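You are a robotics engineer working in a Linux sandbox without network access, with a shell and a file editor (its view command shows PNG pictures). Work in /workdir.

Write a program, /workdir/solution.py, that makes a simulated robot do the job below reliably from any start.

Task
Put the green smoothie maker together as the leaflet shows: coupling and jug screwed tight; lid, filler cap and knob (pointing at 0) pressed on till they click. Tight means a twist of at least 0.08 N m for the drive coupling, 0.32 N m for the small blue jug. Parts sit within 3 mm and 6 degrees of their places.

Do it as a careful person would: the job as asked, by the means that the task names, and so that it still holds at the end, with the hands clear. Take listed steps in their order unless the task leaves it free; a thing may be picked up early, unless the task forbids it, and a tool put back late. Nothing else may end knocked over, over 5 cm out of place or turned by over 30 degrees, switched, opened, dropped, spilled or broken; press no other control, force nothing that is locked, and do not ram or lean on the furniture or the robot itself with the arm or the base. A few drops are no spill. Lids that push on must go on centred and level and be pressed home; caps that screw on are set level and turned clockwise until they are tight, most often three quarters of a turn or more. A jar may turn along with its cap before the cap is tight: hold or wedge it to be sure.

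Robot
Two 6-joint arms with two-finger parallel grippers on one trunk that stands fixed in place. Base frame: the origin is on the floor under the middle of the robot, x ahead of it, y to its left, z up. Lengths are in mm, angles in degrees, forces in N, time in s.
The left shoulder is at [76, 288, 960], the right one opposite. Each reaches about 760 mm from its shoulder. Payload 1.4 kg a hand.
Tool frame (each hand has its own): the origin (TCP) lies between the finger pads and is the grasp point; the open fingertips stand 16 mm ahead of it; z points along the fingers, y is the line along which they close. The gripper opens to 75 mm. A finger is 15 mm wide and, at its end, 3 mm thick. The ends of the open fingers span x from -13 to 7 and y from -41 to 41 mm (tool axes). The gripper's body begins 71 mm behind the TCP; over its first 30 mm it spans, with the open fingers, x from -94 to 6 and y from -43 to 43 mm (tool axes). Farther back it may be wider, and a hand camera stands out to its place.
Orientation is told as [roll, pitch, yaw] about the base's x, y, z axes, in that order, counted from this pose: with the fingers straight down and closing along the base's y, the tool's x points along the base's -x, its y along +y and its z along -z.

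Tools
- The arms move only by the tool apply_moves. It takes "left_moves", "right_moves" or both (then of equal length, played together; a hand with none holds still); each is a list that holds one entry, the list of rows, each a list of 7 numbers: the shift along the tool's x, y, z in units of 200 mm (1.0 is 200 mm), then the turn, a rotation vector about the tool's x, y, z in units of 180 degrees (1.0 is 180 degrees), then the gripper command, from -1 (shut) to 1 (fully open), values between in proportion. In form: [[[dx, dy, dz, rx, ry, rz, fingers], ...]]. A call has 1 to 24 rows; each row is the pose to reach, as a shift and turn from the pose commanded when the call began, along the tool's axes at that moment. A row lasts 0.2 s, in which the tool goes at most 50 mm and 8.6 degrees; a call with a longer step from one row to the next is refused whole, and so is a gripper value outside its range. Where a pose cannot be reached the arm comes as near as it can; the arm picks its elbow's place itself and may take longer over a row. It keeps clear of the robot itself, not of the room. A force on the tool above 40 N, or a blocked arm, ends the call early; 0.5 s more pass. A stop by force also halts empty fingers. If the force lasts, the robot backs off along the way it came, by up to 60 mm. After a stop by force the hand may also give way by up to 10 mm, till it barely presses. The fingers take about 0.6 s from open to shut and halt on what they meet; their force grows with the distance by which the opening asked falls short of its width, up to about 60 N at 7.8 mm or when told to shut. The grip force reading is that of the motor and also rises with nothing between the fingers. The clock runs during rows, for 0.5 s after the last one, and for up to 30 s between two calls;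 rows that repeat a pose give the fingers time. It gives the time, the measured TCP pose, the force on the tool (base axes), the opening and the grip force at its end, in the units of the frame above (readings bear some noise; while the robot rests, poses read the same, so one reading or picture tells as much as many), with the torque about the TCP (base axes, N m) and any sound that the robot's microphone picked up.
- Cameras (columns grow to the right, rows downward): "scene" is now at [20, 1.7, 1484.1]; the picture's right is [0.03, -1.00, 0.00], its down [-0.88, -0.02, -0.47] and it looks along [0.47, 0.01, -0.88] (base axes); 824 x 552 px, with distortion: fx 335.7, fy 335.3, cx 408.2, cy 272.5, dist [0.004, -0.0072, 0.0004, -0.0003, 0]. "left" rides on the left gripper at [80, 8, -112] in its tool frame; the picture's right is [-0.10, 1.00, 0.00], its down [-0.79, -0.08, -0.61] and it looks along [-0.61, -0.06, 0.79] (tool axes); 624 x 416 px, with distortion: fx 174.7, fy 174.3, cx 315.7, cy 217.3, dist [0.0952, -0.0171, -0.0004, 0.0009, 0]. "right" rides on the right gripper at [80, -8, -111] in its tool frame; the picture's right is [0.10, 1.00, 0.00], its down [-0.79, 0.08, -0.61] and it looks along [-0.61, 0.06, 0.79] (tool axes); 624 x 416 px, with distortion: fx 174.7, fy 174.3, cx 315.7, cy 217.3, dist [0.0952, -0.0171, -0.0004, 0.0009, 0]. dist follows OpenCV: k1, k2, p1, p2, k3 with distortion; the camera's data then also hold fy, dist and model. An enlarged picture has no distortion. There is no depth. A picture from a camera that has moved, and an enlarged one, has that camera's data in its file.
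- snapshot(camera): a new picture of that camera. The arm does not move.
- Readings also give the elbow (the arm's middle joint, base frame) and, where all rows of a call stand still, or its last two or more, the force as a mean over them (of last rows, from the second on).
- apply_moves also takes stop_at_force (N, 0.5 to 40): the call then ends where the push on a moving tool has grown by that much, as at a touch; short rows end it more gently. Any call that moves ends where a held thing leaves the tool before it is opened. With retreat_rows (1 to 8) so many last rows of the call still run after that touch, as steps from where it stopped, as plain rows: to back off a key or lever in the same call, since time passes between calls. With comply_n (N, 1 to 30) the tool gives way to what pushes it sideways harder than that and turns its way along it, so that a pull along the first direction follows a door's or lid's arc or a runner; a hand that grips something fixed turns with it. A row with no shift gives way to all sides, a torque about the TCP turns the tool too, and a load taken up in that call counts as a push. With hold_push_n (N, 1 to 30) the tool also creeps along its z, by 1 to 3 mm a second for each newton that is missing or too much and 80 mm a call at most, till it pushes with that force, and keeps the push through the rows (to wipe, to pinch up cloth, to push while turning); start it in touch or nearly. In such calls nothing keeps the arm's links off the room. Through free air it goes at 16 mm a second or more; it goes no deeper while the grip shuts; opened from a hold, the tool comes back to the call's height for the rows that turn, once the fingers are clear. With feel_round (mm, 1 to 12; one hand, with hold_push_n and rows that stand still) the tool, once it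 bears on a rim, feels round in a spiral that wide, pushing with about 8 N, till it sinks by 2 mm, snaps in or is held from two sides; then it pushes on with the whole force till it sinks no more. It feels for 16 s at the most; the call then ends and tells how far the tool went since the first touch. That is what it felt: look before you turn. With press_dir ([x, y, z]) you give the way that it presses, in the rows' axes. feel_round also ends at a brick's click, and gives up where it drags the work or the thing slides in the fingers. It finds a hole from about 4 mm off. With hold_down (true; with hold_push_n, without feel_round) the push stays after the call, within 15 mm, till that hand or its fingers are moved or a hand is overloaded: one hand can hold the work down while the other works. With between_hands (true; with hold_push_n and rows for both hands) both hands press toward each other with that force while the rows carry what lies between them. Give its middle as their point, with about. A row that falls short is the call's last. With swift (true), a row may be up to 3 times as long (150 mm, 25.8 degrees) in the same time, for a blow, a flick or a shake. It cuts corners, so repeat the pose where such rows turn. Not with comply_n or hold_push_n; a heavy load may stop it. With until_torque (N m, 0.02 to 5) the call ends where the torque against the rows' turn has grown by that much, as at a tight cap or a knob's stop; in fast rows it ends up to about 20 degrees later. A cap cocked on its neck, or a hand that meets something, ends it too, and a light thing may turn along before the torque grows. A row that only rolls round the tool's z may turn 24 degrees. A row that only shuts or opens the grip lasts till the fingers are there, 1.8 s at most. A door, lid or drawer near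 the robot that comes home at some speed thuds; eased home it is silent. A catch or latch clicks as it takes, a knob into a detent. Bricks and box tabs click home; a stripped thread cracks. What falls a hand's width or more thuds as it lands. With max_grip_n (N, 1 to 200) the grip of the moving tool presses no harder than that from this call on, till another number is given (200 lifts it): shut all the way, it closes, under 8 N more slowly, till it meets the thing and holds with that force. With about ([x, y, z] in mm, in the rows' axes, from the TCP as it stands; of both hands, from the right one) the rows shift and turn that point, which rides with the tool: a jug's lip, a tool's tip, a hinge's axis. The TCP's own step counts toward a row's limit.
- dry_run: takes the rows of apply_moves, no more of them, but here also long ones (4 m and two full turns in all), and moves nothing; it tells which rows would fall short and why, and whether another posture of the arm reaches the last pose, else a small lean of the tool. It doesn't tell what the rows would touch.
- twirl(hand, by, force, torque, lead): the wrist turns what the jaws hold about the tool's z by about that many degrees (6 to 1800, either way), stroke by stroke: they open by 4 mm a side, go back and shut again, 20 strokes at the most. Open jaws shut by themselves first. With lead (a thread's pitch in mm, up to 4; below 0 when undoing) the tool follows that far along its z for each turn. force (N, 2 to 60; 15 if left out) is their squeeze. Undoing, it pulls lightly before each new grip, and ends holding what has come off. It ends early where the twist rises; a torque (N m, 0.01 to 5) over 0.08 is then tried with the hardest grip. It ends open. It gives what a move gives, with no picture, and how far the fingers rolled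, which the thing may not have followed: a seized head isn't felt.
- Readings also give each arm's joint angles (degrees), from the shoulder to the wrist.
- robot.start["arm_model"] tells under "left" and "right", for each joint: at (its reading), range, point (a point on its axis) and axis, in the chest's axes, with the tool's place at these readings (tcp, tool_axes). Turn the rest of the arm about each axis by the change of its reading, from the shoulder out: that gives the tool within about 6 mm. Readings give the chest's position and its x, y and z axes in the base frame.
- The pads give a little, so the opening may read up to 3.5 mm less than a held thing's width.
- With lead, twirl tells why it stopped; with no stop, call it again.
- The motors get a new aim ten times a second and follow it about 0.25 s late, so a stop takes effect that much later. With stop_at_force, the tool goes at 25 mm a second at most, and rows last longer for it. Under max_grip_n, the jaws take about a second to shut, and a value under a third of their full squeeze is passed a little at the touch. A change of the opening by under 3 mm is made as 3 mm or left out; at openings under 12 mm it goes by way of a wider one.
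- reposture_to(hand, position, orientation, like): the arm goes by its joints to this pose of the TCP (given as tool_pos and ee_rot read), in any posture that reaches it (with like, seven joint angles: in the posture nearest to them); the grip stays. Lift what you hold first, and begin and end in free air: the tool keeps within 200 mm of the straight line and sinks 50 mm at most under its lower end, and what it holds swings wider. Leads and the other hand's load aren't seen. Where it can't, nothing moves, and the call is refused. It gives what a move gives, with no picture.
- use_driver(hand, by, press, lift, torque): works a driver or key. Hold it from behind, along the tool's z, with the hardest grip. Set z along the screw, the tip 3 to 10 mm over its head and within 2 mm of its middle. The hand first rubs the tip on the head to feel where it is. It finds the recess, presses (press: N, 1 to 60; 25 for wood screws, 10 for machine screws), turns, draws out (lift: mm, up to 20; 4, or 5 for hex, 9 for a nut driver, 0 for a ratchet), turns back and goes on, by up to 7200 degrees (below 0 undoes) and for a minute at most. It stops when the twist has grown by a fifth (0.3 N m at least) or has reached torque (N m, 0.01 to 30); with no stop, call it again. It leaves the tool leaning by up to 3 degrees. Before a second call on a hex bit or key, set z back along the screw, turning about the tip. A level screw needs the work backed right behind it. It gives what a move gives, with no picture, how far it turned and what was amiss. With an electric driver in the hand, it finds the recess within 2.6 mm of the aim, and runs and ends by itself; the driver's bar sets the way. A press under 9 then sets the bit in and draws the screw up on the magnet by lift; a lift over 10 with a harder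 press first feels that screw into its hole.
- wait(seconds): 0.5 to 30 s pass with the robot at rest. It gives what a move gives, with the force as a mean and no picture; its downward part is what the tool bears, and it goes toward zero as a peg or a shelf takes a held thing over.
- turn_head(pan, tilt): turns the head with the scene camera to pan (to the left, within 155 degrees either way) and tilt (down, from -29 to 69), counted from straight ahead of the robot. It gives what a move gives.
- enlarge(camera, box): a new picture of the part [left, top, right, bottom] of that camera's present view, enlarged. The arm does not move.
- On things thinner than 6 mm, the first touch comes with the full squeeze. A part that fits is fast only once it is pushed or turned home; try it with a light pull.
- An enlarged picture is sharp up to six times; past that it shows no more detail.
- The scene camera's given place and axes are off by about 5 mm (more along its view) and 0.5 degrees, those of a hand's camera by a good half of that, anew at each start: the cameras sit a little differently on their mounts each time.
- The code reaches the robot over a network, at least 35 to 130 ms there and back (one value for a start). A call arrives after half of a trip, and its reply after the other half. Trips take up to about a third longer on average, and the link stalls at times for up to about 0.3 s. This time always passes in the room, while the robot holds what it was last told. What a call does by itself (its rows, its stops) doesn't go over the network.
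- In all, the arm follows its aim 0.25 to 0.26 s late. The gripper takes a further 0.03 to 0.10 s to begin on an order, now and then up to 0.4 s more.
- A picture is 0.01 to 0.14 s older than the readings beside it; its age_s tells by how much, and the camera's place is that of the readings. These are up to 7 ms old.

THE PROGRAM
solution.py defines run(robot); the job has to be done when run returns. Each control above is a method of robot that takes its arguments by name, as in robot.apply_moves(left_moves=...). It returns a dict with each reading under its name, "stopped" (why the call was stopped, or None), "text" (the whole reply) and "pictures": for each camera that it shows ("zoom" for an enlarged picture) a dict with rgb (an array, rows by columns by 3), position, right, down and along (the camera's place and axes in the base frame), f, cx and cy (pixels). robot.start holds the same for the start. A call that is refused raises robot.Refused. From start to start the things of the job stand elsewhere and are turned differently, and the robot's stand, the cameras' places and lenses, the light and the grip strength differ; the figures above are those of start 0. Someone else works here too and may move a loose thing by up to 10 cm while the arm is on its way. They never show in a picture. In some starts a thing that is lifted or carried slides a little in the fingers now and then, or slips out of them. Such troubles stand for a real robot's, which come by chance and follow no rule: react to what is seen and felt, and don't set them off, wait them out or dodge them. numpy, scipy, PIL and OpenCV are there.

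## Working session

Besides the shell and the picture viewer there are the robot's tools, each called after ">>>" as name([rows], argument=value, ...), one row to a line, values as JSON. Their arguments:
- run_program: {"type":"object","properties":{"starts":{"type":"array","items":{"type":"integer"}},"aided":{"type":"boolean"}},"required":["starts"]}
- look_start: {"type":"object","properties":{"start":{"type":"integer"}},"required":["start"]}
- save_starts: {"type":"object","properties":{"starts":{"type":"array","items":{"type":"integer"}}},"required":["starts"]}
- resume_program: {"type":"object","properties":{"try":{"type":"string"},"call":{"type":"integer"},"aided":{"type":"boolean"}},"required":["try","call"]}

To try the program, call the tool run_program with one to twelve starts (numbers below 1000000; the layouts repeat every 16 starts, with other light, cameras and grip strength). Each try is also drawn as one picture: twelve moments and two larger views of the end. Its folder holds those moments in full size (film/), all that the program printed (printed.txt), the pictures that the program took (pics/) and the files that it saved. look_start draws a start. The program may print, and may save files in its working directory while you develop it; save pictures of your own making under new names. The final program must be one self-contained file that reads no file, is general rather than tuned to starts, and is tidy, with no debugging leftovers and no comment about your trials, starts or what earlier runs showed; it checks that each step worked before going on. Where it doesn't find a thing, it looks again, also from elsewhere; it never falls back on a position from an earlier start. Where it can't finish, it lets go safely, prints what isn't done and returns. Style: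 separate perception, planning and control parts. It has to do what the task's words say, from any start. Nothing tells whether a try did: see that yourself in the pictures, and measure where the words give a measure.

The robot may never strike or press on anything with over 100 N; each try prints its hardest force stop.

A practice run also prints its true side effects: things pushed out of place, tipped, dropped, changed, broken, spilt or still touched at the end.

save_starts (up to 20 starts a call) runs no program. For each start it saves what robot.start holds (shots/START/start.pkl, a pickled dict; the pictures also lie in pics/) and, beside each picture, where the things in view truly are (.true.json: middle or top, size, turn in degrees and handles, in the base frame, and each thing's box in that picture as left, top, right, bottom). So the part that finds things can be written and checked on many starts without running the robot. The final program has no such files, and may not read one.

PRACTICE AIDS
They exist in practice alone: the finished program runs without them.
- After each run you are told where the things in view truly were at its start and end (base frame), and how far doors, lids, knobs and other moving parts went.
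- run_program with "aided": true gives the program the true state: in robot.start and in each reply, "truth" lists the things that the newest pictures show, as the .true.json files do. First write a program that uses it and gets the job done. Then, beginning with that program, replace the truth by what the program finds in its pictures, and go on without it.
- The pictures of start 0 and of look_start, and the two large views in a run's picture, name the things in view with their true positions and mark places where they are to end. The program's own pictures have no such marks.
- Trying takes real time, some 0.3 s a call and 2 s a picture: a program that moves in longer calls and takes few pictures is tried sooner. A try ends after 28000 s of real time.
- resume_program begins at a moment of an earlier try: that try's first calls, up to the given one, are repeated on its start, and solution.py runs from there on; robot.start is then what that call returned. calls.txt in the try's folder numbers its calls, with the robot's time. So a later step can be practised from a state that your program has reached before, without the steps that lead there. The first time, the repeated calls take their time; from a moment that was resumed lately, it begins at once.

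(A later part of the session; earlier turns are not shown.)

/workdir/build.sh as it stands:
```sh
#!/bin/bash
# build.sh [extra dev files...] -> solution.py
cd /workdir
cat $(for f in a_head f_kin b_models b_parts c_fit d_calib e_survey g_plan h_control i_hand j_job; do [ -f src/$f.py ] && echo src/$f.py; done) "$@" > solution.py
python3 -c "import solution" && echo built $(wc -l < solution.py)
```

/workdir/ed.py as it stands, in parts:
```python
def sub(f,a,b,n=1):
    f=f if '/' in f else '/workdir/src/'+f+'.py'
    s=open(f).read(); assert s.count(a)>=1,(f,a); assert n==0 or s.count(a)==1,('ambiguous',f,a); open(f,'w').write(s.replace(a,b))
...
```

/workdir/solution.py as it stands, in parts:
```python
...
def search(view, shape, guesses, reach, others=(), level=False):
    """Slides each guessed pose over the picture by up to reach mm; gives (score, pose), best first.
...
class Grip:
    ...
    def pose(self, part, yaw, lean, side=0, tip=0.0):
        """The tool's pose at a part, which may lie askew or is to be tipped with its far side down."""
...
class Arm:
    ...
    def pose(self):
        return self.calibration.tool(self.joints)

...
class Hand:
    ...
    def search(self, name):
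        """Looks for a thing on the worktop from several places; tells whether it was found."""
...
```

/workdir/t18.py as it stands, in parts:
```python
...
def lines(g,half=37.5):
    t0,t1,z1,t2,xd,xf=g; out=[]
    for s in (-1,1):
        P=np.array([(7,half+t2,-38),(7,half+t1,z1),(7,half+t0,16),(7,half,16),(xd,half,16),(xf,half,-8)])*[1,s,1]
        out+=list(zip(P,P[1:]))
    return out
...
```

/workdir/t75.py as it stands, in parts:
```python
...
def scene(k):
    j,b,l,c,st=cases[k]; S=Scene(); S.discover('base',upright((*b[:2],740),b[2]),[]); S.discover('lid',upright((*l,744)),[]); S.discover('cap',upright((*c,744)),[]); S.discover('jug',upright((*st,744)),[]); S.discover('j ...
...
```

```bash
cd /workdir && cat src/e_survey.py && cat src/d_calib.py
```

```text
# =============================================================================
# Perception: finding the things on the table
# =============================================================================

# How a thing stands out from what is round it (brightness, red against green, yellow against blue), where on it
# that shows, at which radii round that point, and at which radius its surroundings lie. The knob is known by its pointer.
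LOOKS = {
    "base": ((0.0, -0.22, 0.0), (0, 0, 30), (20, 45), 105),
    "jug": ((-0.05, -0.12, -0.19), (0, 0, 85), (15, 38), 98),
    "lid": ((-0.9, 0.0, 0.0), (0, 0, 15), (25, 48), 80),
    "cap": ((0.15, 0.11, 0.66), (0, 0, 20), (6, 15), 40),
    "ring": ((-0.2, 0.45, 0.22), (0, 0, 8), (26,), 46),
    "foot": ((-0.45, -0.05, -0.05), (0, 0, 22), (14, 28), 58),
    "coupling": ((-0.72, 0.0, 0.0), (0, 0, 7), (6, 10), 26),
    "knob": ((-0.12, 0.12, 0.06), (9, 0, 18), (1.2,), 7),
}
WORKTOP = np.stack(np.meshgrid(np.arange(140, 880, 3.0), np.arange(-570, 570, 3.0), TRAY, indexing="ij"), axis=-1)[:, :, 0]
WITHIN_REACH = np.any([np.linalg.norm((WORKTOP - Linkage(side).root)[..., :2], axis=-1) < 790 for side in (-1, 1)], axis=0)


def tones_round(view, points, radii):
    """The picture's tones on level circles round the points."""
    return np.array([sample(view.tone, view.project(points + offset)) for radius in radii for offset in circle(radius)])


def likeness(view, name, points):
    """How much the colours at the points, against those nearly all round them, are a thing's; about 1 at best."""
    colour, _, radii, outside = LOOKS[name]
    weights = np.array([1.0, 3.0, 2.5], np.float32)
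    contrasts = (tones_round(view, points, radii).mean(axis=0) - tones_round(view, points, [outside])) * weights
    colour = colour * weights / np.sum((colour * weights) ** 2)
    along = np.sort(contrasts @ colour, axis=0)[2]
    across = np.linalg.norm(np.cross(np.median(contrasts, axis=0), colour), axis=-1)
    return (np.minimum(along, 1 + 0.1 * np.tanh(along - 1)) - across / np.maximum(along, 1)) * view.shows(view.project(points))


def likely_places(view, name):
    """The places on the worktop that look most like a thing, best first."""
    _, middle, radii, outside = LOOKS[name]
    score = np.maximum(likeness(view, name, WORKTOP + middle[2] * UP), 0).astype(np.float32)
    score = cv2.GaussianBlur(score, (0, 0), (outside - radii[-1]) / 12) * WITHIN_REACH
    span = 2 * int(SHAPES[name].radius / 3) + 1
    peaks = (score == cv2.dilate(score, np.ones((span, span)))) & (score > 0.1)
    return WORKTOP[peaks][np.argsort(-score[peaks])]


def level_of(name):
    return {"base": TABLE, "ring": TRAY + 7}.get(name, TRAY)


def toppled_jug(place, toward, side):
    """The jug as it lies on its rim and its handle, with its middle at a place and its mouth toward that bearing."""
    axes = rot_z(toward) @ rot([0, 83, 0]) @ rot_z(61 * side)
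    return Pose([*(place - 85 * axes[:, 2])[:2], TRAY + 38.5], axes)


def verify(view, name, shape, place):
    """The best fit of a thing that rests near a place; it counts for nothing where the colours are wrong.

    The shape alone tells enough for the base, whose colour is hidden by parts on it, and for the jug on its side.
    """
    guess = upright([*place[:2], level_of(name)])
    guesses = [guess] + leanings(guess, (0, 0, 0), 12) * (name == "ring")
    fit = locate(view, shape, guesses, 20 + 1.2 * shape.radius, slack=(20, 20, 4, 1, 1, 15), sweep=180 * (name in MARKED))
    for side in (-1, 1) if name == "jug" and fit.quality < 0.6 else ():
        guesses = [toppled_jug(place, toward, side) for toward in range(0, 360, 15)]
        lying = locate(view, shape, guesses, 70, slack=(10, 10, 10, 6, 6, 20), sweep=30, enough=0.75)
        fit = lying if lying.quality > max(fit.quality, 0.62) else fit
    coloured = likeness(view, name, fit.pose @ [LOOKS[name][1]])[0] > 0
    return fit.quality * (coloured or fit.quality > 0.7 and (name == "base" or fit.pose.toppled)), fit.pose


def find(eye, view, name, shape, known, last=None):
    """A thing's pose, or None, from enlargements of its last place and of likely ones that no known thing takes up."""
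    def taken(point):
        return any(np.linalg.norm((point - pose.p)[:2]) < SHAPES[other].radius + 8 for other, pose in known.items())

    needed = np.interp(shape.radius, [16, 22, 50], [0.72, 0.6, 0.45])
    best = (needed, None)
    places = [*([last.p] if last else []), *likely_places(view, name)]
    for place in [place for place in places if not taken(place)][:8]:
        close = eye.look(place + shape.height / 2 * UP, {"base": 135, "jug": 105}.get(name, 1.5 * shape.radius + 15) + shape.height / 4)
        quality, pose = verify(close, name, shape, place)
        show(close, [(shape, pose)], 'find%s %.2f' % (name, quality), flip=False)  # dev
        log('find', name, place[:2], fp(pose), 'q %.2f' % quality, 'true', eye.robot.tinfo(name))  # dev
        if quality > best[0] and not taken(pose.p):
            best = (quality, pose)
        if best[0] > needed + 0.1:
            break
    return best[1]


def rims(view, middle):
    """The bearing and distance of each long straight edge close to a place on the worktop, such as a tray's rim."""
    normals, distances, strength = circle(1, 240)[:, None, None], np.arange(12, 31, 0.5), 0
    for along in (np.arange(18, 80, 1.5), -np.arange(18, 80, 1.5)):
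        pixels = view.project(middle + 8 * UP + normals * distances[:, None, None] + np.cross(UP, normals) * along[:, None])
        tones = sample(view.tone[..., 0], pixels)
        in_sight = view.shows(pixels) & (view.on_level(pixels, PLATE_TOP)[..., 0] > PLATE_FRONT + 10)
        low, high = np.percentile((tones[:, 2:] - tones[:, :-2]) * in_sight[:, 1:-1], [30, 70], axis=2)
        strength = np.maximum(strength, np.maximum(low, -high))
    best = strength.max(axis=1)
    peaks = np.flatnonzero((best == maximum_filter1d(best, 61, mode="wrap")) & (best > 0.1))
    return [(bearing(normals[i, 0, 0]), distances[1 + np.argmax(strength[i] > best[i] / 2)]) for i in peaks]


def rails(view, middle):
    """The bearing along which the picture changes least near a point: that of the rails which the ring lies on."""
    points = middle + np.vstack([circle(radius, 5 * radius) for radius in range(2, 16)])

    def change(angle):
        ahead, behind = (sample(view.tone, view.project(points + way * heading(angle))) for way in (-1, 1))
        return np.abs(ahead - behind).mean()

    return min(range(0, 180, 3), key=change)


def lanes(eye, name, pose):
    """The directions (bearing, spread) in which the hand has to face for its fingers to get down beside a low part."""
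    if name == "ring":
        return [(rails(eye.look(pose.p, 40), pose.p), 15)]
    edges = rims(eye.look(pose.p, 80), pose.p) if name in ("knob", "coupling") else []
    return [(toward, np.interp(distance, [18, 24, 28, 30], [14, 30, 48, 90])) for toward, distance in edges]


def steepness(tone):
    return np.linalg.norm(np.dstack([cv2.Sobel(tone, cv2.CV_32F, *way) / 8 for way in ((1, 0), (0, 1))]), axis=2)


class Worktop:
    """Tells from the head's view where nothing lies. The base and soft shadows count as bare table."""

    def __init__(self, view, base):
        self.view = view
        sharp = steepness(view.tone) - steepness(cv2.GaussianBlur(view.tone, (0, 0), 2.5))
        _, labels, stats, _ = cv2.connectedComponentsWithStats(np.uint8(sharp > 0.016))
        edges = np.float32((labels > 0) & (stats[labels, cv2.CC_STAT_AREA] > 4))
        self.cluttered = cv2.morphologyEx(cv2.dilate(edges, np.ones((3, 3))), cv2.MORPH_CLOSE, np.ones((5, 5)))
        redness = cv2.GaussianBlur(view.tone[..., 1], (0, 0), 2)
        beside = sample(redness, view.project(base @ circle(85, 36)))
        table = np.median(beside[beside > np.percentile(beside, 75) - 0.09])
        covered = np.maximum(self.cluttered, redness > table + 0.045)
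        tower = np.vstack([circle(75, 36), circle(72, 36) + 45 * UP, circle(58, 36) + 125 * UP])
        panel = [corner for edge in box_edges((0, -56, 0), (148, 56, 40)) for corner in edge]
        for solid in (tower, panel):
            cv2.fillConvexPoly(covered, cv2.convexHull(np.round(view.project(base @ solid)).astype(np.int32)), 0)
        self.covered = cv2.morphologyEx(covered, cv2.MORPH_OPEN, np.ones((2 * int(7 * view.scale(base.p)) + 1,) * 2))

    def plain(self, points):
        return sample(self.cluttered, self.view.project(points)) < 0.5

    def bare(self, points):
        return sample(self.covered, self.view.project(points)) < 0.5


def survey(head, scene):
    """Finds the base, with what is mounted on it, and the parts on the worktop; what isn't seen stays as it was."""
    view, seen = head.glance(), {}
    for name in LOOKS:
        if name not in scene.things or scene.on_worktop(name):
            pose = find(head, view, name, scene.shape(name, whole=True), seen, scene.things.get(name))
            if pose:
                seen[name] = pose
                scene.discover(name, pose, lanes(head, name, pose))
    if "base" in seen:
        view.pose = view.pose.shifted(scene.things["base"].p - seen["base"].p)
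    if "base" in scene.things:
        scene.worktop = Worktop(view, scene.things["base"])
    return seen


def settle_fit(view, shape, pose, others, slack, sweep):
    """Refines a rough pose, trying the yaws within sweep on the way."""
    rough = refine(view, shape, pose, others, slack=slack, start=1.5 + shape.radius / 25).pose
    if sweep:
        turns = np.arange(-sweep, sweep + 1, 1.5 if sweep < 20 else 3)
        rough = pointer_yaw(view, rough) if shape is SHAPES["knob"] else best_yaw(view, shape, rough, turns, others)
        pose = pose @ upright((0, 0, 0), wrap(rough.yaw - pose.yaw))
    return refine(view, shape, rough, others, prior=pose, slack=slack, start=1.2)


def locate(view, shape, guesses, reach, others=(), slack=(20, 20, 2, 1, 1, 15), level=True, sweep=0, enough=0.85):
    """The best fit that a search round the guessed poses leads to."""
    best = Fit(guesses[0], 0.0, 0, np.zeros((6, 6)))
    for _, pose in search(view, shape, guesses, reach, others, level)[:4]:
        best = max(best, settle_fit(view, shape, pose, others, slack, sweep), key=lambda fit: fit.quality)
        if best.quality > enough:
            break
    return best


def variants(view, pose, middle, depth, tilt, yaw=0):
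    """The pose, nearer and farther along the line of sight, tipped to and from the camera, and turned."""
    point = pose @ middle
    ahead = unit(point - view.pose.p)
    return [pose.turned(a * unit(np.cross(ahead, UP)) + b * UP, point).shifted(d * ahead)
            for d in np.linspace(-depth, depth, 1 + 2 * int(np.ceil(depth / 10))) for a in sorted({-tilt, 0, tilt}) for b in sorted({-yaw, 0, yaw})]


def leanings(pose, middle, tilt):
    """The pose, tipped to all sides."""
    return [pose.turned(tilt * heading(a), pose @ middle) for a in range(0, 360, 45)]


# =============================================================================
# Perception: where a hand and its camera truly are
# =============================================================================


class Calibration:
    """An arm's joint offsets and camera mount, from what its camera saw of its fingers and of the base.

    The values are six joint offsets, a turn of the mount and a rise of the whole arm.
    """

    PRIOR = np.array([1.5] * 3 + [3.0] * 3 + [0.3] * 3 + [2.0])
    LANDMARK_PRIOR = np.array([25.0, 25.0, 8.0])
    NOISE = np.array([0.6] * 3 + [0.25] * 3)

    def __init__(self, side, mount):
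        self.side, self.mount = side, mount
        self.values = np.zeros(10)
        self.linkage = Linkage(side)
        self.middle = self.linkage.inverse(Pose([420, 260 * side, 850], tool_axes(0, 0)))
        self.sightings = []
        self.landmarks = []

    @property
    def offsets(self):
        return self.values[:6]

    def _linkage(self, values):
        """The true linkage: in the middle of its reach the offsets turn the tool but hardly shift it."""
        linkage = Linkage(self.side)
        linkage.root += linkage.forward(self.middle).p - linkage.forward(self.middle + values[:6]).p + values[9] * UP
        return linkage

    def _camera(self, joints, linkage, values):
        return linkage.forward(joints + values[:6]) @ Pose(R=rot(values[6:9])) @ self.mount

    def tool(self, joints):
        return self.linkage.forward(joints + self.offsets)

    def camera(self, joints):
        return self._camera(joints, self.linkage, self.values)

    def fit_mount(self, view, opening):
        """Corrects the camera's place on the hand by the fingertips; tells whether they were clear to see."""
        tool = view.pose @ self.mount.inv
        fit = locate(view, finger_outlines(opening), variants(view, tool, (0, 0, 0), 6, 0), 14,
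                     slack=(5, 5, 5, 0.3, 0.3, 0.3), level=False)
        if fit.quality > 0.85:
            self.mount = fit.pose.inv @ view.pose
        return fit.quality > 0.85

    def add_landmark(self, expected):
        """Begins a series of sightings of the base, which stands near that pose."""
        self.landmarks.append([upright([*expected.p[:2], TABLE], expected.yaw), np.zeros(3)])

    def landmark(self, index=-1, shift=None):
        expected, known = self.landmarks[index]
        x, y, yaw = known if shift is None else shift
        return upright(expected.p + [x, y, 0], expected.yaw + yaw)

    def note(self, view, fit):
        """Adds a sighting of the last landmark; the one that then fits worst is dropped if it is far off."""
        spread = np.linalg.inv(fit.information + 1e-4 * np.eye(6)) + np.diag(self.NOISE ** 2)
        self.sightings.append((len(self.landmarks) - 1, view.joints, view.pose.inv @ fit.pose,
                               np.linalg.inv(np.linalg.cholesky(spread))))
        misfits = self._solve()
        if len(misfits) > 2 and misfits.max() > 4.5:
            del self.sightings[misfits.argmax()]
            self._solve()

    def _solve(self):
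        def residuals(values):
            shifts, linkage = values[10:].reshape(-1, 3), self._linkage(values)
            parts = [values[:10] / self.PRIOR, (shifts / self.LANDMARK_PRIOR).ravel()]
            for index, joints, seen, whiten in self.sightings:
                pose, place = self._camera(joints, linkage, values) @ seen, self.landmark(index, shifts[index])
                misfit = whiten @ np.concatenate([pose.p - place.p, rot_vector(pose.R @ place.R.T)])
                parts.append(misfit / (1 + misfit @ misfit / 9) ** 0.25)
            return np.concatenate(parts)

        start = np.concatenate([self.values] + [shift for _, shift in self.landmarks])
        result = least_squares(residuals, start, ftol=1e-4)
        self.values = result.x[:10]
        self.linkage = self._linkage(self.values)
        for landmark, shift in zip(self.landmarks, result.x[10:].reshape(-1, 3)):
            landmark[1] = shift
        misfits = np.linalg.norm(result.fun[len(start):].reshape(-1, 6), axis=1)
        log('cal', self.values, fp(self.landmark()), misfits)  # dev
        return misfits


# =============================================================================
# Perception: keeping track of the things
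# =============================================================================


def extent(name):
    """Spheres (x, y, z, radius) that hold what is to be seen of a thing."""
    shape = SHAPES[name]
    special = {"base": [(0, 0, 98, 55), (96, 0, 25, 58)], "foot": [(0, 0, 14, 47)],
               "jug": [(0, 0, 135, 62), (0, 0, 20, 46), (85, 0, 100, 35)]}
    return special.get(name, [(0, 0, shape.height / 2, 1.15 * shape.radius)])


class Scene:
    """Where the things stand, which of them are mounted on the base and fastened there, and where one sits in a hand."""

    SURE = 0.62

    def __init__(self):
        self.things = {"table": Pose(), "robot": Pose()}
        self.mounted = ["base"]
        self.fastened = set()
        self.held = {}
        self.places, self.stands, self.lanes = [], {}, {}
        self.worktop = None

    def around(self, *leaving_out):
        return {name: pose for name, pose in self.things.items() if name not in leaving_out and name not in self.held}

    def seat(self, name, turn=0.0):
        return self.things[SEATS[name].host] @ SEATS[name].pose @ upright((0, 0, 0), turn)

    def shape(self, name, whole):
        """A thing's shape; the whole base takes in what is mounted on it."""
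        if name != "base" or not whole or len(self.mounted) == 1:
            return SHAPES[name]
        return Stack([(SHAPES[other], self.things[name].inv @ self.things[other]) for other in self.mounted])

    def update(self, name, pose):
        """Notes a thing's pose; what is mounted or lies on the base moves along."""
        old = self.things.get(name)
        if name in self.mounted and old:
            change = pose @ old.inv if name == "base" else Pose(pose.p - old.p)
            self.things.update({other: change @ self.things[other] for other in self.things
                                if other in self.mounted or not self.on_worktop(other)})
        self.things[name] = pose

    def discover(self, name, pose, lanes):
        """Notes a thing that was seen from afar, standing or lying on the worktop."""
        self.lanes[name] = lanes
        log('lanes', name, lanes) if lanes else 0  # dev
        self.update(name, pose if pose.toppled else upright([*pose.p[:2], level_of(name)], pose.yaw))
        if not pose.toppled:
            self.places.append(pose.p)
            self.stands[name] = pose.p

    def on_worktop(self, name):
        return self.things[name].p[2] < TRAY + 20 or self.things[name].toppled

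    def lose(self, name):
        """Notes that a loose part is not where it was thought to be."""
        if name not in self.mounted:
            del self.things[name]

    def mount(self, name, turn=0.0):
        self.things[name] = self.seat(name, turn)
        self.mounted.append(name)

    def unmount(self, name, found):
        """Notes that a part is not on its seat but at that pose as seen from there, or at an unknown place."""
        self.mounted.remove(name)
        del self.things[name]
        if found:
            self.things[name] = self.seat(name) @ found

    def dropped(self, name, pose):
        """Notes that a part has left the fingers at that pose: it lies below, on its host or on the worktop."""
        seat = self.seat(name)
        over_host = np.linalg.norm((pose.p - seat.p)[:2]) < 25 and pose.p[2] > seat.p[2] - 5
        self.things[name] = upright([*pose.p[:2], min(seat.p[2] + 4, pose.p[2]) if over_host else level_of(name)], pose.yaw)

    def screens(self, arm, name):
        """What may hide a thing from a hand's camera."""
        near = [(SHAPES[other], pose) for other, pose in self.around(name).items()
                if other in SHAPES and other != "jug" and np.linalg.norm((pose.p - arm.pose.p)[:2]) < 170]
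        held = [(SHAPES[other], arm.pose @ pose) for other, pose in self.held.items() if other != name]
        return [(Fingers(arm.width + 2 * (arm.opening == 0)), arm.pose), *near, *held]

    def expected(self, arm, name):
        return arm.pose @ self.held[name] if name in self.held else self.things[name]

    def sight(self, arm, name, *spheres, reach=8.0, tilt=1.5):
        """Fits a thing in the hand's picture, within reach (mm) and tilt of where it is thought to be."""
        shape, spheres = SHAPES[name], np.array(spheres or extent(name), float)
        view = arm.look(self.expected(arm, name) @ spheres[:, :3], spheres[:, 3] + reach)
        guess, others = self.expected(arm, name), self.screens(arm, name)
        slack = [4 + reach / 2] * 3 + [tilt, tilt, 8]
        if name == "base":
            guess, slack[2] = upright([*guess.p[:2], np.clip(guess.p[2], TABLE - 3, TABLE + 3)], guess.yaw), 2 * tilt
        sweep = {"base": (0, 15), "knob": (15, 15), "foot": (15, 90), "jug": (15, 180)}.get(name, (0, 0))[reach > 22]

        def merit(fit):
            return fit.quality - 0.08 * np.linalg.norm((fit.pose.p - guess.p) * [1, 1, 2]) / max(reach, 10)

        guesses = variants(view, guess, spheres[0, :3], min(reach, 20), 4 * (tilt > 2) * max(1, tilt / 5), 8 * (sweep > 0))
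        if tilt > 2 and name in ("jug", "ring"):
            guesses += leanings(guess, spheres[0, :3], 4 if name == "jug" else 12)
        fit = settle_fit(view, shape, guess, others, slack, sweep)
        for tries, span, level in (([guess], reach, name not in self.held and tilt < 5), (guesses, reach + 8, False)):
            if merit(fit) < (0.83 if reach > 8 or tries is not guesses else 0.7):
                fit = max(fit, locate(view, shape, tries, span, others, slack, level, sweep), key=merit)
        show(view, [(shape, fit.pose)], '%s %.2f' % (name, fit.quality), others)  # dev
        log('held' if name in self.held else 'look', name, fp(fit.pose), 'q %.2f' % fit.quality, fit.count, 'moved', fit.pose.p - guess.p, 'true', arm.robot.tinfo(name))  # dev
        return view, fit

    def credible(self, arm, name, fit, reach):
        """Whether a fit is good, within reach of where the thing was and, if that stands, at its level."""
        expected = self.expected(arm, name)
        stands = name not in self.held and self.on_worktop(name) and not expected.toppled
        level = level_of(name) if stands else expected.p[2]
        return fit.quality >= self.SURE and fit.pose.gap(expected)[0] < reach and abs(fit.pose.p[2] - level) < 14

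    def inspect(self, arm, name, *spheres, reach=8.0, tilt=1.5):
        """Finds a thing anew, standing or in the hand, and gives its pose; a doubtful sighting is taken again."""
        _, fit = self.sight(arm, name, *spheres, reach=reach, tilt=tilt)
        if not self.credible(arm, name, fit, reach):
            arm.rest()
            _, fit = self.sight(arm, name, *spheres, reach=reach + 6, tilt=2 * tilt)
        if not self.credible(arm, name, fit, 2 * reach + 12):
            raise Trouble(f"the {name} is not where it was")
        if name in self.held:
            self.held[name] = arm.pose.inv @ fit.pose
        else:
            self.update(name, fit.pose)
        return fit.pose
```

```bash
cd /workdir && cat src/h_control.py && cat src/b_parts.py && cat src/a_head.py
```

```text
# =============================================================================
# Control
# =============================================================================


def tool_reading(reply, name):
    roll, pitch, yaw = reply[name + "_ee_rot"]
    return Pose(reply[name + "_tool_pos"], rot_z(yaw) @ rot([0, pitch, 0]) @ rot([roll, 0, 0]) @ TOOL_DOWN)


def between(start, end, step, turn):
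    """Poses along the straight way from start (left out) to end."""
    distance, angle = start.gap(end)
    count = max(1, int(np.ceil(max(distance / step, angle / turn) - 1e-6)))
    return [start.toward(end, k / count) for k in range(1, count + 1)]


def pushing(pose, point, force, twist=0.0):
    """The load about the TCP that pushes down through a point and twists clockwise."""
    return np.concatenate([-force * UP, np.cross(point - pose.p, -force * UP) / 1000 - twist * UP])


def zoom_box(picture, local, radii):
    """The 3:2 box of a camera's plain picture that shows spheres given in the camera's frame."""
    height, width = picture["rgb"].shape[:2]
    depth = np.maximum(local[:, 2:], 20.0)
    flat = np.clip(local[:, :2] / depth, -1.8, 1.8)
    square = np.sum(flat ** 2, axis=1, keepdims=True)
    k1, k2 = picture["dist"][:2]
    pixels = flat * (1 + k1 * square + k2 * square ** 2) * picture["f"] + [picture["cx"], picture["cy"]]
    spans = np.reshape(radii, (-1, 1)) * picture["f"] * np.sqrt(1 + square) / depth
    low, high = np.maximum((pixels - spans).min(axis=0), 0), np.minimum((pixels + spans).max(axis=0), [width, height])
    half = np.clip(np.max((high - low) / [3, 2]), height / 12, height / 2 - 1) * np.array([1.5, 1])
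    middle = np.clip((low + high) / 2, half, [width, height] - half)
    return [int(v) for v in (*(middle - half), *(middle + half))]


class Head:
    """Looks at the table with the scene camera."""

    def __init__(self, robot):
        self.robot, self.lens = robot, None

    def glance(self):
        self.robot.turn_head(pan=0, tilt=57)
        self.lens = self.robot.snapshot(camera="scene")["pictures"]["scene"]
        return self.look(WORKTOP[::10, ::10].reshape(-1, 3), 25)

    def look(self, points, radii):
        box = zoom_box(self.lens, camera_pose(self.lens).inv @ np.atleast_2d(points), radii)
        return View(self.robot.enlarge(camera="scene", box=box)["pictures"]["zoom"])


class Arm:
    """Moves one hand to true poses, through soft joints that have friction, and looks with its camera."""

    STIFFNESS = np.array([80.0, 80.0, 80.0, 10.0, 10.0, 10.0])
    SAG = np.array([0.0, 0.0, -0.25, 0.2, 0.0, 0.0])
    FRICTION = np.array([0.38, 0.72, 0.55, 0.3, 0.3, 0.3])
    SWING_PLAY = 0.16

    def __init__(self, robot, name):
        self.robot, self.name = robot, name
        self.side = 1 if name == "left" else -1
        self.linkage = Linkage(self.side)
        self.clicks, self.emptied, self.adrift = 0, False, False
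        self.ways, self.load, self.burden = None, np.zeros(6), (np.zeros(3), 0.0)
        self.command = tool_reading(robot.start, name)
        self.joints = self.linkage.inverse(self.command)
        self.read(robot.start)
        self.opening = self.width
        self.lens = robot.start["pictures"][name]
        self.mount = Pose((80, 8 * self.side, -111.5), self.reading.R.T @ camera_pose(self.lens).R)
        self.skew = (self.reading @ self.mount).p - camera_pose(self.lens).p
        self.calibration = Calibration(self.side, self.mount)

    def read(self, reply):
        self.reply = reply
        self.follow(tool_reading(reply, self.name))
        self.width = reply[self.name + "_grip_width"]
        self.force, self.torque = np.array(reply[self.name + "_wrist_force"]), np.array(reply[self.name + "_torque"])
        self.emptied |= "left the tool" in (reply.get("stopped") or "")
        self.clicks += any(word in line for line in reply["text"].lower().splitlines() if "heard" in line
                           for word in ("snap", "click"))

    def follow(self, reading):
        """Notes the joints for a reading of the tool. The swing has play: it stays put until its motor has crossed the gap."""
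        joints = self.linkage.inverse(reading)
        motor = joints[SWING]
        lead = self.linkage.inverse(self.command)[SWING] - motor
        swing = self.joints[SWING] if abs(lead) < 0.2 else motor - lead
        joints[SWING] = np.clip(swing, motor - self.SWING_PLAY, motor + self.SWING_PLAY)
        self.reading, self.joints = reading, joints

    @property
    def pose(self):
        return self.calibration.tool(self.joints)

    def glance(self):
        return View(self.robot.snapshot(camera=self.name)["pictures"][self.name], self.calibration.camera(self.joints))

    def look(self, points, radii):
        """An enlarged picture of what lies within the radii of the points, taken at rest."""
        for _ in range(3):
            local = self.calibration.camera(self.joints).inv @ np.atleast_2d(points)
            picture = self.robot.enlarge(camera=self.name, box=zoom_box(self.lens, local, radii))["pictures"]["zoom"]
            before = self.reading
            self.follow(camera_pose(picture).shifted(self.skew) @ self.mount.inv)
            if before.gap(self.reading)[0] < 1.2:
                break
            self.send([self.command])
        view = View(picture, self.calibration.camera(self.joints))
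        view.joints = self.joints
        return view

    def send(self, commands, **options):
        """Runs commanded poses as rows. Where the arm falls short of one, it goes on from where it has got to."""
        rows = []
        for command in commands:
            rows += between(rows[-1] if rows else self.command, command, 49.0, 8.4)
        steps = [self.command.inv @ row for row in rows[:24]]
        grip = float(np.clip(self.opening / 37.5 - 1, -1, 1))
        moves = [[[*map(float, step.p / 200), *map(float, rot_vector(step.R) / 180), grip] for step in steps]]
        reply = self.robot.apply_moves(**{self.name + "_moves": moves}, **options)
        self.command = rows[len(steps) - 1]
        self.read(reply)
        if reply.get("stopped") or "out of reach" in reply["text"] or self.adrift:
            self.anchor()
        if reply.get("stopped"):
            raise (Trouble if self.emptied else Blocked)(reply["stopped"].split(";")[0])
        if rows[24:]:
            self.send(rows[24:], **options)

    def anchor(self):
        """Makes the pose that was last read the commanded one, which is not known exactly after a stop or a shortfall."""
        self.command, self.load, self.ways, self.adrift = tool_reading(self.reply, self.name), np.zeros(6), None, True
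        position, orientation, angles = (self.reply[self.name + key] for key in ("_tool_pos", "_ee_rot", "_joint angles"))
        with suppress(self.robot.Refused):
            self.read(self.robot.reposture_to(hand=self.name, position=position, orientation=orientation, like=angles))
            self.adrift = False

    def rest(self):
        self.send([self.command] * 3)

    def strain(self, joints, load):
        """How far the joints' aims must lead for the hand to exert a force (N) and a torque about the TCP (N m)."""
        jacobian = self.linkage.jacobian(joints, self.linkage.forward(joints).p)
        return np.degrees(jacobian.T @ (load * [1e-3, 1e-3, 1e-3, 1, 1, 1]) / self.STIFFNESS)

    def bear_weight(self, point=(0, 0, 0), weight=0.0):
        self.burden = (point, weight)

    def carrying(self, pose):
        """The load that bears the burden: a weight at a point in the hand."""
        return pushing(pose, pose @ self.burden[0], -self.burden[1])

    def aims(self, poses, load):
        """Commands that lead each joint by its friction and its share of the load, to pass through the poses."""
        joints, offsets, band = self.joints, self.calibration.offsets, self.FRICTION
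        lead = self.linkage.inverse(self.command) - joints - self.SAG - self.strain(joints, self.load)
        lead = np.clip(lead, -band, band)
        commands = []
        for count, pose in enumerate(poses, 1):
            target = self.calibration.linkage.inverse(pose, JOINT_LOW[ELBOW] - 3 + offsets[ELBOW]) - offsets
            way, travel = np.sign(target - joints), np.abs(target - joints)
            lead += np.minimum(travel / (0.2 * band), 1) ** 2 * way * np.maximum(band - way * lead, 0)
            share = self.load + (load - self.load) * min(1, count / min(len(poses), 6))
            commands.append(self.linkage.forward(target + lead + self.SAG + self.strain(target, share)))
            joints = target
        return commands

    def move(self, *poses, step=35.0, turn=6.5, load=None):
        """Moves along straight ways through the poses, exerting a load."""
        load = (np.zeros(6) if load is None else np.array(load, float)) + self.carrying(poses[-1])
        path = [self.pose]
        for pose in poses:
            path += between(path[-1], pose, step, turn)
        path += path[-1:] * (int(np.linalg.norm(load - self.load) / 4) + 2 - len(path))
        commands = self.aims(path[1:], load)
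        self.load, self.ways = load, None
        self.send(commands)

    def relax(self):
        """Takes the joints' aims back to where they bear the burden and nothing else."""
        self.load, self.ways = self.carrying(self.pose), None
        self.send([self.linkage.forward(self.joints + self.SAG + self.strain(self.joints, self.load))])

    def rates(self, point):
        """How a point in the hand shifts (x, y, z) and turns about the upright for a degree of each joint."""
        jacobian = self.calibration.linkage.jacobian(self.joints + self.calibration.offsets, point)
        return np.vstack([np.radians(jacobian[:3]), jacobian[5]])

    def change_for(self, point, step):
        """The turns of shoulder and wrist that shift a point in the hand by a small step (x, y, z and maybe a turn)."""
        change, moving = np.zeros(6), [SHOULDER, PITCH, YAW, ROLL][:len(step)]
        change[moving] = np.linalg.solve(self.rates(point)[:len(step), moving], step)
        return change

    def nudge(self, change, rows=1):
        """Turns some joints by small angles while the others stay put in their friction."""
        if self.ways is None:
            aim = self.joints + self.SAG + self.strain(self.joints, self.load)
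        else:
            aim = self.linkage.inverse(self.command) - self.ways * self.FRICTION
        self.ways = np.sign(change) * (np.abs(change) > 0.02)
        self.send([self.linkage.forward(aim + self.ways * self.FRICTION + change * row / rows) for row in range(1, rows + 1)])

    def settle(self, place):
        """Nudges the TCP to a place nearby, as long as small turns of the joints will do."""
        for _ in range(5):
            step = place - self.pose.p
            change = 0.85 * self.change_for(self.pose.p, step)
            if not 1.2 < np.linalg.norm(step) < 12 or np.abs(change).max() > 4:
                break
            self.nudge(change)
        self.relax()

    def dip(self, point, depth):
        """Lowers a point in the hand by the shoulder alone, by that depth or until it rests on something."""
        local, rate, asked = self.pose.inv @ point, -self.rates(point)[2, SHOULDER], 0.0
        while True:
            gone = point[2] - (self.pose @ local)[2]
            if gone > depth - 0.7 or asked - gone > 0.8 * rate:
                break
            step = np.clip(depth - gone, 2.0, 6.0 if asked - gone < 0.3 * rate else 2.0)
            self.nudge(np.eye(6)[SHOULDER] * step / rate, int(step / 2))
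            asked += step
        self.ways = None

    def set_opening(self, opening, **options):
        self.opening, self.emptied = opening, False
        self.send([self.command], **options)


TABLE, TRAY = 740.0, 744.0
PLATE_FRONT, PLATE_TOP = 176.0, 858.0
COLLAR_FLOOR, COLLAR_TOP, COLLAR_IN, COLLAR_OUT, SLOT = 92.75, 104.0, 36.0, 45.0, 7.75
SHAFT = np.array([94.0, 0.0, 34.5])
FOOT_FLOOR = 19.4
DIGITS = (
    [[(0, 5.1), (-1.7, 4.6), (-2.8, 3.3), (-3.35, 1.2), (-3.35, -1.2), (-2.8, -3.3), (-1.7, -4.6), (0, -5.1), (1.7, -4.6),
      (2.8, -3.3), (3.35, -1.2), (3.35, 1.2), (2.8, 3.3), (1.7, 4.6)],
     [(0, 3.6), (-1.1, 3), (-1.5, 1.2), (-1.5, -1.2), (-1.1, -3), (0, -3.6), (1.1, -3), (1.5, -1.2), (1.5, 1.2), (1.1, 3)]],
    [[(1, 5.05), (-0.8, 5.05), (-3.3, 3.4), (-3.3, 1.9), (-0.85, 3.4), (-0.85, -3.55), (-3.35, -3.55), (-3.35, -5.05),
      (3.35, -5.05), (3.35, -3.55), (1, -3.55)]],
    [[(2, 4.7), (0, 5.1), (-2.2, 4.4), (-3.3, 2.4), (-1.5, 2.2), (-0.9, 3.3), (0.3, 3.6), (1.3, 3.1), (1.5, 2), (0.8, 0.8),
      (-2.9, -2.9), (-3.45, -3.8), (-3.45, -5.05), (3.45, -5.05), (3.45, -3.55), (-1.3, -3.55), (2.3, -0.1), (3.2, 1.4), (3.2, 3.2)]],
    [[(0, 5.05), (-2.3, 4.3), (-3.3, 2.5), (-1.5, 2.3), (-0.6, 3.5), (1, 3.3), (1.4, 1.8), (0.5, 0.9), (-1, 0.8), (-1, -0.7),
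      (1.1, -1), (1.7, -2.2), (1, -3.3), (-0.8, -3.3), (-1.7, -2.1), (-3.5, -2.3), (-2.3, -4.4), (0, -5.05), (2.3, -4.5),
      (3.5, -2.9), (3.3, -1.2), (1.6, 0.1), (3, 1.2), (3.3, 3), (2.2, 4.5)]])


def base_shape():
    """The motor base: x points from the collar to the panel, the slots and the "0" lie along y."""
    lines = []
    for end in (-1, 1):
        for side in (-SLOT, SLOT):
            a, b = (np.array([side, end * np.sqrt(r * r - SLOT * SLOT), COLLAR_TOP]) for r in (COLLAR_IN, COLLAR_OUT))
            down = (COLLAR_FLOOR - COLLAR_TOP) * UP
            lines += [(a, b), (a, a + down), (b, b + down)]
    for number, outlines in enumerate(DIGITS):
        middle = SHAFT + [-0.5, -0.25, 0] + 26.2 * heading(45 * number - 90)
        for outline in outlines:
            points = [middle + [-v, u, 0] for u, v in outline]
            lines += zip(points, points[1:] + points[:1])
    rods = [rod for rod in rounded_edges((50, -44.15, 2.8), (135, 44.15, SHAFT[2]), 6.2) if rod[3][0] >= 0]
    rods += [(SHAFT, SHAFT + 7.5 * UP, 3), (COLLAR_FLOOR * UP, (COLLAR_FLOOR + 6.3) * UP, 3)]
    profile = [(0, 4), (63, 4), (61, 40), (51, COLLAR_FLOOR - 3), (48, COLLAR_FLOOR), (COLLAR_OUT, COLLAR_FLOOR, 1),
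               (COLLAR_OUT, COLLAR_TOP, 1), (COLLAR_IN, COLLAR_TOP, 1), (COLLAR_IN, COLLAR_FLOOR, 1), (0, COLLAR_FLOOR)]
    return Shape(profile, boxes=[[(40, -42.5, 4.5), (133.4, 42.5, 33)]], rods=rods, lines=lines, spacing=1.8,
                 cuts=[[(-SLOT, -50, COLLAR_FLOOR), (SLOT, 50, COLLAR_TOP + 2)]], outline=(COLLAR_FLOOR - 0.1, 999))


LUGS = [[(33, -6.5, 0.4), (45.25, 6.5, 10.1)], [(-45.25, -6.5, 0.4), (-33, 6.5, 10.1)]]
HANDLE = [((57, 0, 131.5), (78, 0, 129.7), 7), ((91.2, 0, 118), (87.2, 0, 74), 7), ((78, 0, 64.8), (52, 0, 55.3), 7)]
JUG_WALL = Shape([(26, 0), (30, 0), (30, 10), (42.4, 29.5), (55, 127), (55, 144), (54.9, 146), (40.4, 29.5), (26, 9)],
                 rods=HANDLE, clear=True, spacing=3, outline=(-1, 145))
JUG_BEAD = Shape([(54 + 1.3 * np.cos(a), 148.5 + 1.3 * np.sin(a)) for a in np.radians(range(-165, 180, 30))], spacing=2.5)
SHAPES = {
    "base": base_shape(),
    "knob": Shape([(0, 0.2), (15.95, 0.2), *fillet(15.95, 18, 3.25), (0, 18)], lines=stroke([(3, 0, 18.3), (15, 0, 18.3)], 3),
                  spacing=1.2),
    "coupling": Shape([(3.7, 0.3), (14.67, 0.3), (14.67, 9.3, 1), (3.7, 9.3, 1)], spacing=1.2),
    "foot": Shape([(0, 0.4), (34.87, 0.4), (34.87, 31.5, 1), (31.9, 31.5), (30.65, 30.2, 1), (30.65, FOOT_FLOOR, 1), (0, FOOT_FLOOR)],
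                  boxes=LUGS, lines=[edge for lug in LUGS for edge in box_edges(*lug)]),
    "ring": Shape([(23, 0.55), (29.5, 0.55), (29.5, 3.45, 1), (23, 3.45, 1)], spacing=1.5),
    "jug": Stack([(JUG_WALL, Pose()), (JUG_BEAD, Pose())]),
    "lid": Shape([(0, 0), (49.5, 0), (49.5, 10.5), (58, 10.5), (58, 15, 1), (26, 15), (26, 30, 1), (20, 30, 1), (18, 28),
                  (18, 10), (0, 10)], spacing=2.5),
    "cap": Shape([(0, 0), (16.5, 0), (16.5, 7.5), (22, 7.5), *fillet(22, 28, 4.5), (0, 28)], spacing=1.5),
}
MARKED = ("base", "knob", "foot", "jug")


class Seat:
    """Where a part ends on its host, how far above that it first meets the host, and with how much play it goes in.

    While it goes in, the camera watches a thing, in the spheres (x, y, z, radius) given after its name, best from within
    a sector (bearing from the seat, spread). A part with a period fits only at turns that are multiples of it; one with
    a tip goes in leaning by that angle, far side first.
    """

    def __init__(self, host, pose, entry, play, watch, sector=(0, 180), period=0, tip=0):
        self.host, self.pose, self.entry, self.play = host, pose, entry, play
        self.watch, self.sector, self.period, self.tip = watch, sector, period, tip


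COLLAR = ("base", (0, 0, 100, 52))
SEATS = {
    "knob": Seat("base", upright(SHAFT, -90), 8.3, 0.7, ("base", (104, 0, 36, 48)), sector=(68, 100), period=360),
    "coupling": Seat("base", upright((COLLAR_FLOOR - 0.5) * UP), 7.8, 0.7, COLLAR),
    "foot": Seat("base", upright((COLLAR_FLOOR - 0.5) * UP, 90), 11.75, 0.9, COLLAR, period=180),
    "ring": Seat("foot", upright(FOOT_FLOOR * UP), 12.2, 1.1, COLLAR, tip=10),
    "jug": Seat("foot", upright((FOOT_FLOOR + 3.6) * UP), 8.6, 1.0, COLLAR),
    "lid": Seat("jug", upright(139.5 * UP), 10.5, 1.6, ("jug",)),
    "cap": Seat("lid", upright(22.5 * UP), 7.5, 1.4, ("lid",)),
}
"""Puts the smoothie maker together in the leaflet's order.

Lengths are in mm and angles in degrees. The file has these parts: geometry,
part models, perception, planning, control and the job's steps.
"""
from contextlib import suppress
from functools import partial

import cv2
import numpy as np
from scipy.ndimage import gaussian_filter1d, maximum_filter1d, minimum_filter1d
from scipy.optimize import least_squares
from scipy.spatial.transform import Rotation


class Trouble(Exception):
    """A step did not go as planned."""


class Blocked(Trouble):
    """The arm was stopped by what it met."""


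# =============================================================================
# Geometry
# =============================================================================

UP = np.array([0.0, 0.0, 1.0])
TOOL_DOWN = np.diag([-1.0, 1.0, -1.0])


def unit(v):
    v = np.asarray(v, float)
    return v / (np.linalg.norm(v, axis=-1, keepdims=True) + 1e-12)


def wrap(angle, period=360.0):
    return (angle + period / 2) % period - period / 2


def rot(vector):
    return Rotation.from_rotvec(np.radians(np.asarray(vector, float))).as_matrix()


def rot_vector(matrix):
    return np.degrees(Rotation.from_matrix(matrix).as_rotvec())


def rot_z(angle):
    c, s = np.cos(np.radians(angle)), np.sin(np.radians(angle))
    return np.array([[c, -s, 0], [s, c, 0], [0, 0, 1.0]])


def rot_between(a, b):
    axis = np.cross(a, b)
    return rot(unit(axis) * np.degrees(np.arctan2(np.linalg.norm(axis), np.dot(a, b))))


def heading(angle):
    return rot_z(angle)[:, 0]


def circle(radius, count=12):
    return np.array([radius * heading(a) for a in np.arange(count) * 360 / count])


def bearing(v):
    return np.degrees(np.arctan2(v[1], v[0]))


class Pose:
    """A rigid transform."""

    def __init__(self, p=(0, 0, 0), R=None):
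        self.p = np.array(p, float)
        self.R = np.eye(3) if R is None else np.array(R, float)

    def __matmul__(self, other):
        if isinstance(other, Pose):
            return Pose(self.p + self.R @ other.p, self.R @ other.R)
        return np.asarray(other, float) @ self.R.T + self.p

    @property
    def inv(self):
        return Pose(-self.R.T @ self.p, self.R.T)

    @property
    def yaw(self):
        return bearing(rot_between(self.R[:, 2], UP) @ self.R[:, 0])

    @property
    def tilt(self):
        return np.degrees(np.arccos(np.clip(self.R[2, 2], -1, 1)))

    @property
    def toppled(self):
        return self.tilt > 45

    def shifted(self, by):
        return Pose(self.p + by, self.R)

    def raised(self, by):
        return self.shifted(UP * by)

    def turned(self, vector, about):
        R = rot(vector)
        return Pose(about + R @ (self.p - about), R @ self.R)

    def toward(self, other, share):
        turn = rot((1 - share) * rot_vector(self.R @ other.R.T))
        return Pose(self.p + share * (other.p - self.p), turn @ other.R)

    def gap(self, other):
        """Distance and angle to another pose."""
        return np.linalg.norm(other.p - self.p), np.linalg.norm(rot_vector(other.R @ self.R.T))


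def upright(p, yaw=0.0):
    return Pose(p, rot_z(yaw))
```

```bash
cd /workdir && grep -n "SURE" src/*.py && grep -n "Fit" src/c_fit.py && sed -n '/^class Fit/,/^def /p' src/c_fit.py && cat exp11.py exp_from.py && cat ed.py
```

```text
src/d_calib.py:143:    SURE = 0.62
src/d_calib.py:247:        return fit.quality >= self.SURE and fit.pose.gap(expected)[0] < reach and abs(fit.pose.p[2] - level) < 14
src/i_hand.py:109:            found = self.scene.seat(name).inv @ fit.pose if fit.quality >= self.scene.SURE else None
src/i_hand.py:191:            if fit.quality >= self.scene.SURE:
180:class Fit:
188:    """Fits a pose to the picture's edges, starting within about `start` mm of them.
202:            return Fit(pose, 0.0, 0, information)
220:    return Fit(pose, quality, int(inside.sum()), information)
class Fit:
    """A fitted pose, the share of the model's edges that the picture bears out, and its information."""

    def __init__(self, pose, quality, count, information):
        self.pose, self.quality, self.count, self.information = pose, quality, count, information


def refine(view, shape, pose, others=(), prior=None, slack=(20, 20, 20, 4, 4, 10), start=1.5):

ORIG = {7: [(542, 311), (574, 174), (438, 225), (479, 171), (570, -305)], 3: [(279, 299), (355, 177), (220, 129), (290, 108), (713, -157)],
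        11: [(568, 185), (560, 82), (431, 264), (465, 79), (555, -420)]}
def run(robot):
    job = job_from_truth(Logged(robot))
    job.scene.places += [np.array([*p, 744.]) for p in ORIG[LAYOUT]]
    job.scene.stands['jug'] = job.scene.places[-1]
    print(job.attempt(job.stand_up, 'jug'))

def job_from_truth(robot):
    """Dev: builds the job's state from the truth at a resumed moment."""
    robot.start = dict(robot.wait(seconds=0.5)); robot.start['pictures'] = {h: robot.snapshot(camera=h)['pictures'][h] for h in ('left', 'right')}
    job = Job(robot); sc = job.scene
    for h in job.hands: h.arm.move(h.arm.pose.raised(30)); h.arm.move(Pose([230, 430 * h.arm.side, 1000], tool_axes(0, 0)))
    job.head.glance()
    sc.discover('base', robot.true('base'), [])
    for n in ('knob', 'coupling', 'foot', 'ring', 'jug', 'lid', 'cap'):
        t = robot.true(n)
        if SEATS[n].host in sc.mounted and (t is None and n == 'coupling' or t is not None and t.gap(sc.seat(n))[0] < 15):
            sc.mount(n, 0 if t is None else t.yaw - sc.seat(n).yaw)
    sc.fastened |= {'knob', 'coupling'} & set(sc.mounted)
    log('mounted', sc.mounted)
    return job

def sub(f,a,b,n=1):
    f=f if '/' in f else '/workdir/src/'+f+'.py'
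    s=open(f).read(); assert s.count(a)>=1,(f,a); assert n==0 or s.count(a)==1,('ambiguous',f,a); open(f,'w').write(s.replace(a,b))
def cut(f,a,b,new):
    "replace from the line starting with a up to (not including) b"
    f='/workdir/src/'+f+'.py'; s=open(f).read(); i=s.index(a); j=s.index(b,i+len(a)) if b else len(s); open(f,'w').write(s[:i]+new+s[j:])
```

```bash
cd /workdir && python3 - <<'E'
from ed import *
sub('c_fit','''        self.pose, self.quality, self.count, self.information = pose, quality, count, information
''','''        self.pose, self.quality, self.count, self.information = pose, quality, count, information

    @property
    def sure(self):
        """Whether the fit can be trusted; less shows of a thing on its side."""
        return self.quality >= (0.5 if self.pose.toppled else 0.62)
''')
sub('d_calib','''    SURE = 0.62

''','')
sub('d_calib','fit.quality >= self.SURE','fit.sure')
sub('i_hand','fit.quality >= self.scene.SURE','fit.sure',0)
E
cat > strip.py <<'E'
"""Builds the final solution.py from src/, without the development lines."""
import ast, re, sys
ORDER = 'a_head f_kin b_models b_parts c_fit d_calib e_survey g_plan h_control i_hand j_job'.split()
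text = ''.join(open('/workdir/src/%s.py' % f).read() for f in ORDER)
text = ''.join(l for l in text.splitlines(True) if not l.rstrip().endswith('# dev'))
tree = ast.parse(text)
# unused locals / names
defined = set()
for node in ast.walk(tree):
    if isinstance(node, ast.FunctionDef):
        stores = {n.id for n in ast.walk(node) if isinstance(n, ast.Name) and isinstance(n.ctx, ast.Store)}
        args = {a.arg for a in node.args.args + node.args.kwonlyargs} - {'self'}
        loads = {n.id for n in ast.walk(node) if isinstance(n, ast.Name) and isinstance(n.ctx, ast.Load)}
        for name in (stores | args) - loads - {'_'}: print('unused in', node.name, name)
words = re.findall(r'\w+', text)
for node in ast.walk(tree):
    names = []
    if isinstance(node, (ast.FunctionDef, ast.ClassDef)): names = [node.name]
    if isinstance(node, (ast.Import, ast.ImportFrom)): names = [(a.asname or a.name) for a in node.names]
    for n in names:
        if words.count(n) < 2 and not n.startswith('__'): print('never used', n)
attrs = {n.attr for n in ast.walk(tree) if isinstance(n, ast.Attribute) and isinstance(n.ctx, ast.Store)}
read = {n.attr for n in ast.walk(tree) if isinstance(n, ast.Attribute) and isinstance(n.ctx, ast.Load)}
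print('attributes never read', attrs - read)
tops = {t.id for n in tree.body if isinstance(n, ast.Assign) for x in n.targets for t in ast.walk(x) if isinstance(t, ast.Name)}
print('constants never used', [n for n in tops if words.count(n) < 2])
for w in ('log', 'show', 'report', 'fp', 'tinfo', 'truth', 'dev'):
    if re.search(r'(?<![.\w])%s\(' % w, text) or w in ('truth', 'tinfo', 'dev') and w in words: print('LEFTOVER', w)
open('/workdir/solution.py', 'w').write(text)
print('lines', text.count('\n'), 'longest', max(map(len, text.splitlines())))
E
python3 strip.py; (cat exp11.py; echo "LAYOUT = 3") > /tmp/x.py; ./build.sh harness.py exp_from.py /tmp/x.py
```

```text
attributes never read {'count'}
constants never used []
lines 2330 longest 148
built 2439
```

>>> resume_program(try="036_start179", call=642, aided=true)

```text
start 179: the program ran to its end; ended at 815 s after 99 calls; force stops 0; side effects: none; picture: runs/047_start179/film.png
truly, at the start (base frame, mm): green motor base middle [411.0, -28.0, 792.0], turned 132.0 degrees; jug foot middle [279.0, 299.0, 760.0], turned 128.0 degrees; sealing ring middle [355.0, 177.0, 754.0], turned -43.0 degrees; speed knob middle [220.0, 129.0, 753.0], turned -93.0 degrees; drive coupling middle [290.0, 108.0, 750.0], turned -43.0 degrees; small blue jug middle [730.0, -171.0, 819.0], turned 140.0 degrees; small black lid middle [569.0, -155.0, 759.0], turned -40.0 degrees; yellow filler cap middle [679.0, -278.0, 758.0], turned -40.0 degrees; baking tray middle [284.0, 190.0, 746.0], turned -43.0 degrees; leaflet middle [562.0, 325.0, 873.0], turned -47.0 degrees
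truly, at the end (base frame, mm): green motor base middle [411.0, -28.0, 792.0], turned 132.0 degrees; jug foot middle [383.0, -50.0, 848.0], turned 133.0 degrees; sealing ring middle [383.0, -50.0, 854.0], turned -125.0 degrees; speed knob middle [454.0, 11.0, 783.0], turned 133.0 degrees; small blue jug middle [337.0, 101.0, 819.0], turned 169.0 degrees; small black lid middle [565.0, -156.0, 759.0], turned -41.0 degrees; yellow filler cap middle [679.0, -278.0, 758.0], turned -40.0 degrees; baking tray middle [284.0, 190.0, 746.0], turned -43.0 degrees; leaflet middle [555.0, 440.0, 873.0], turned -58.0 degrees
True
```

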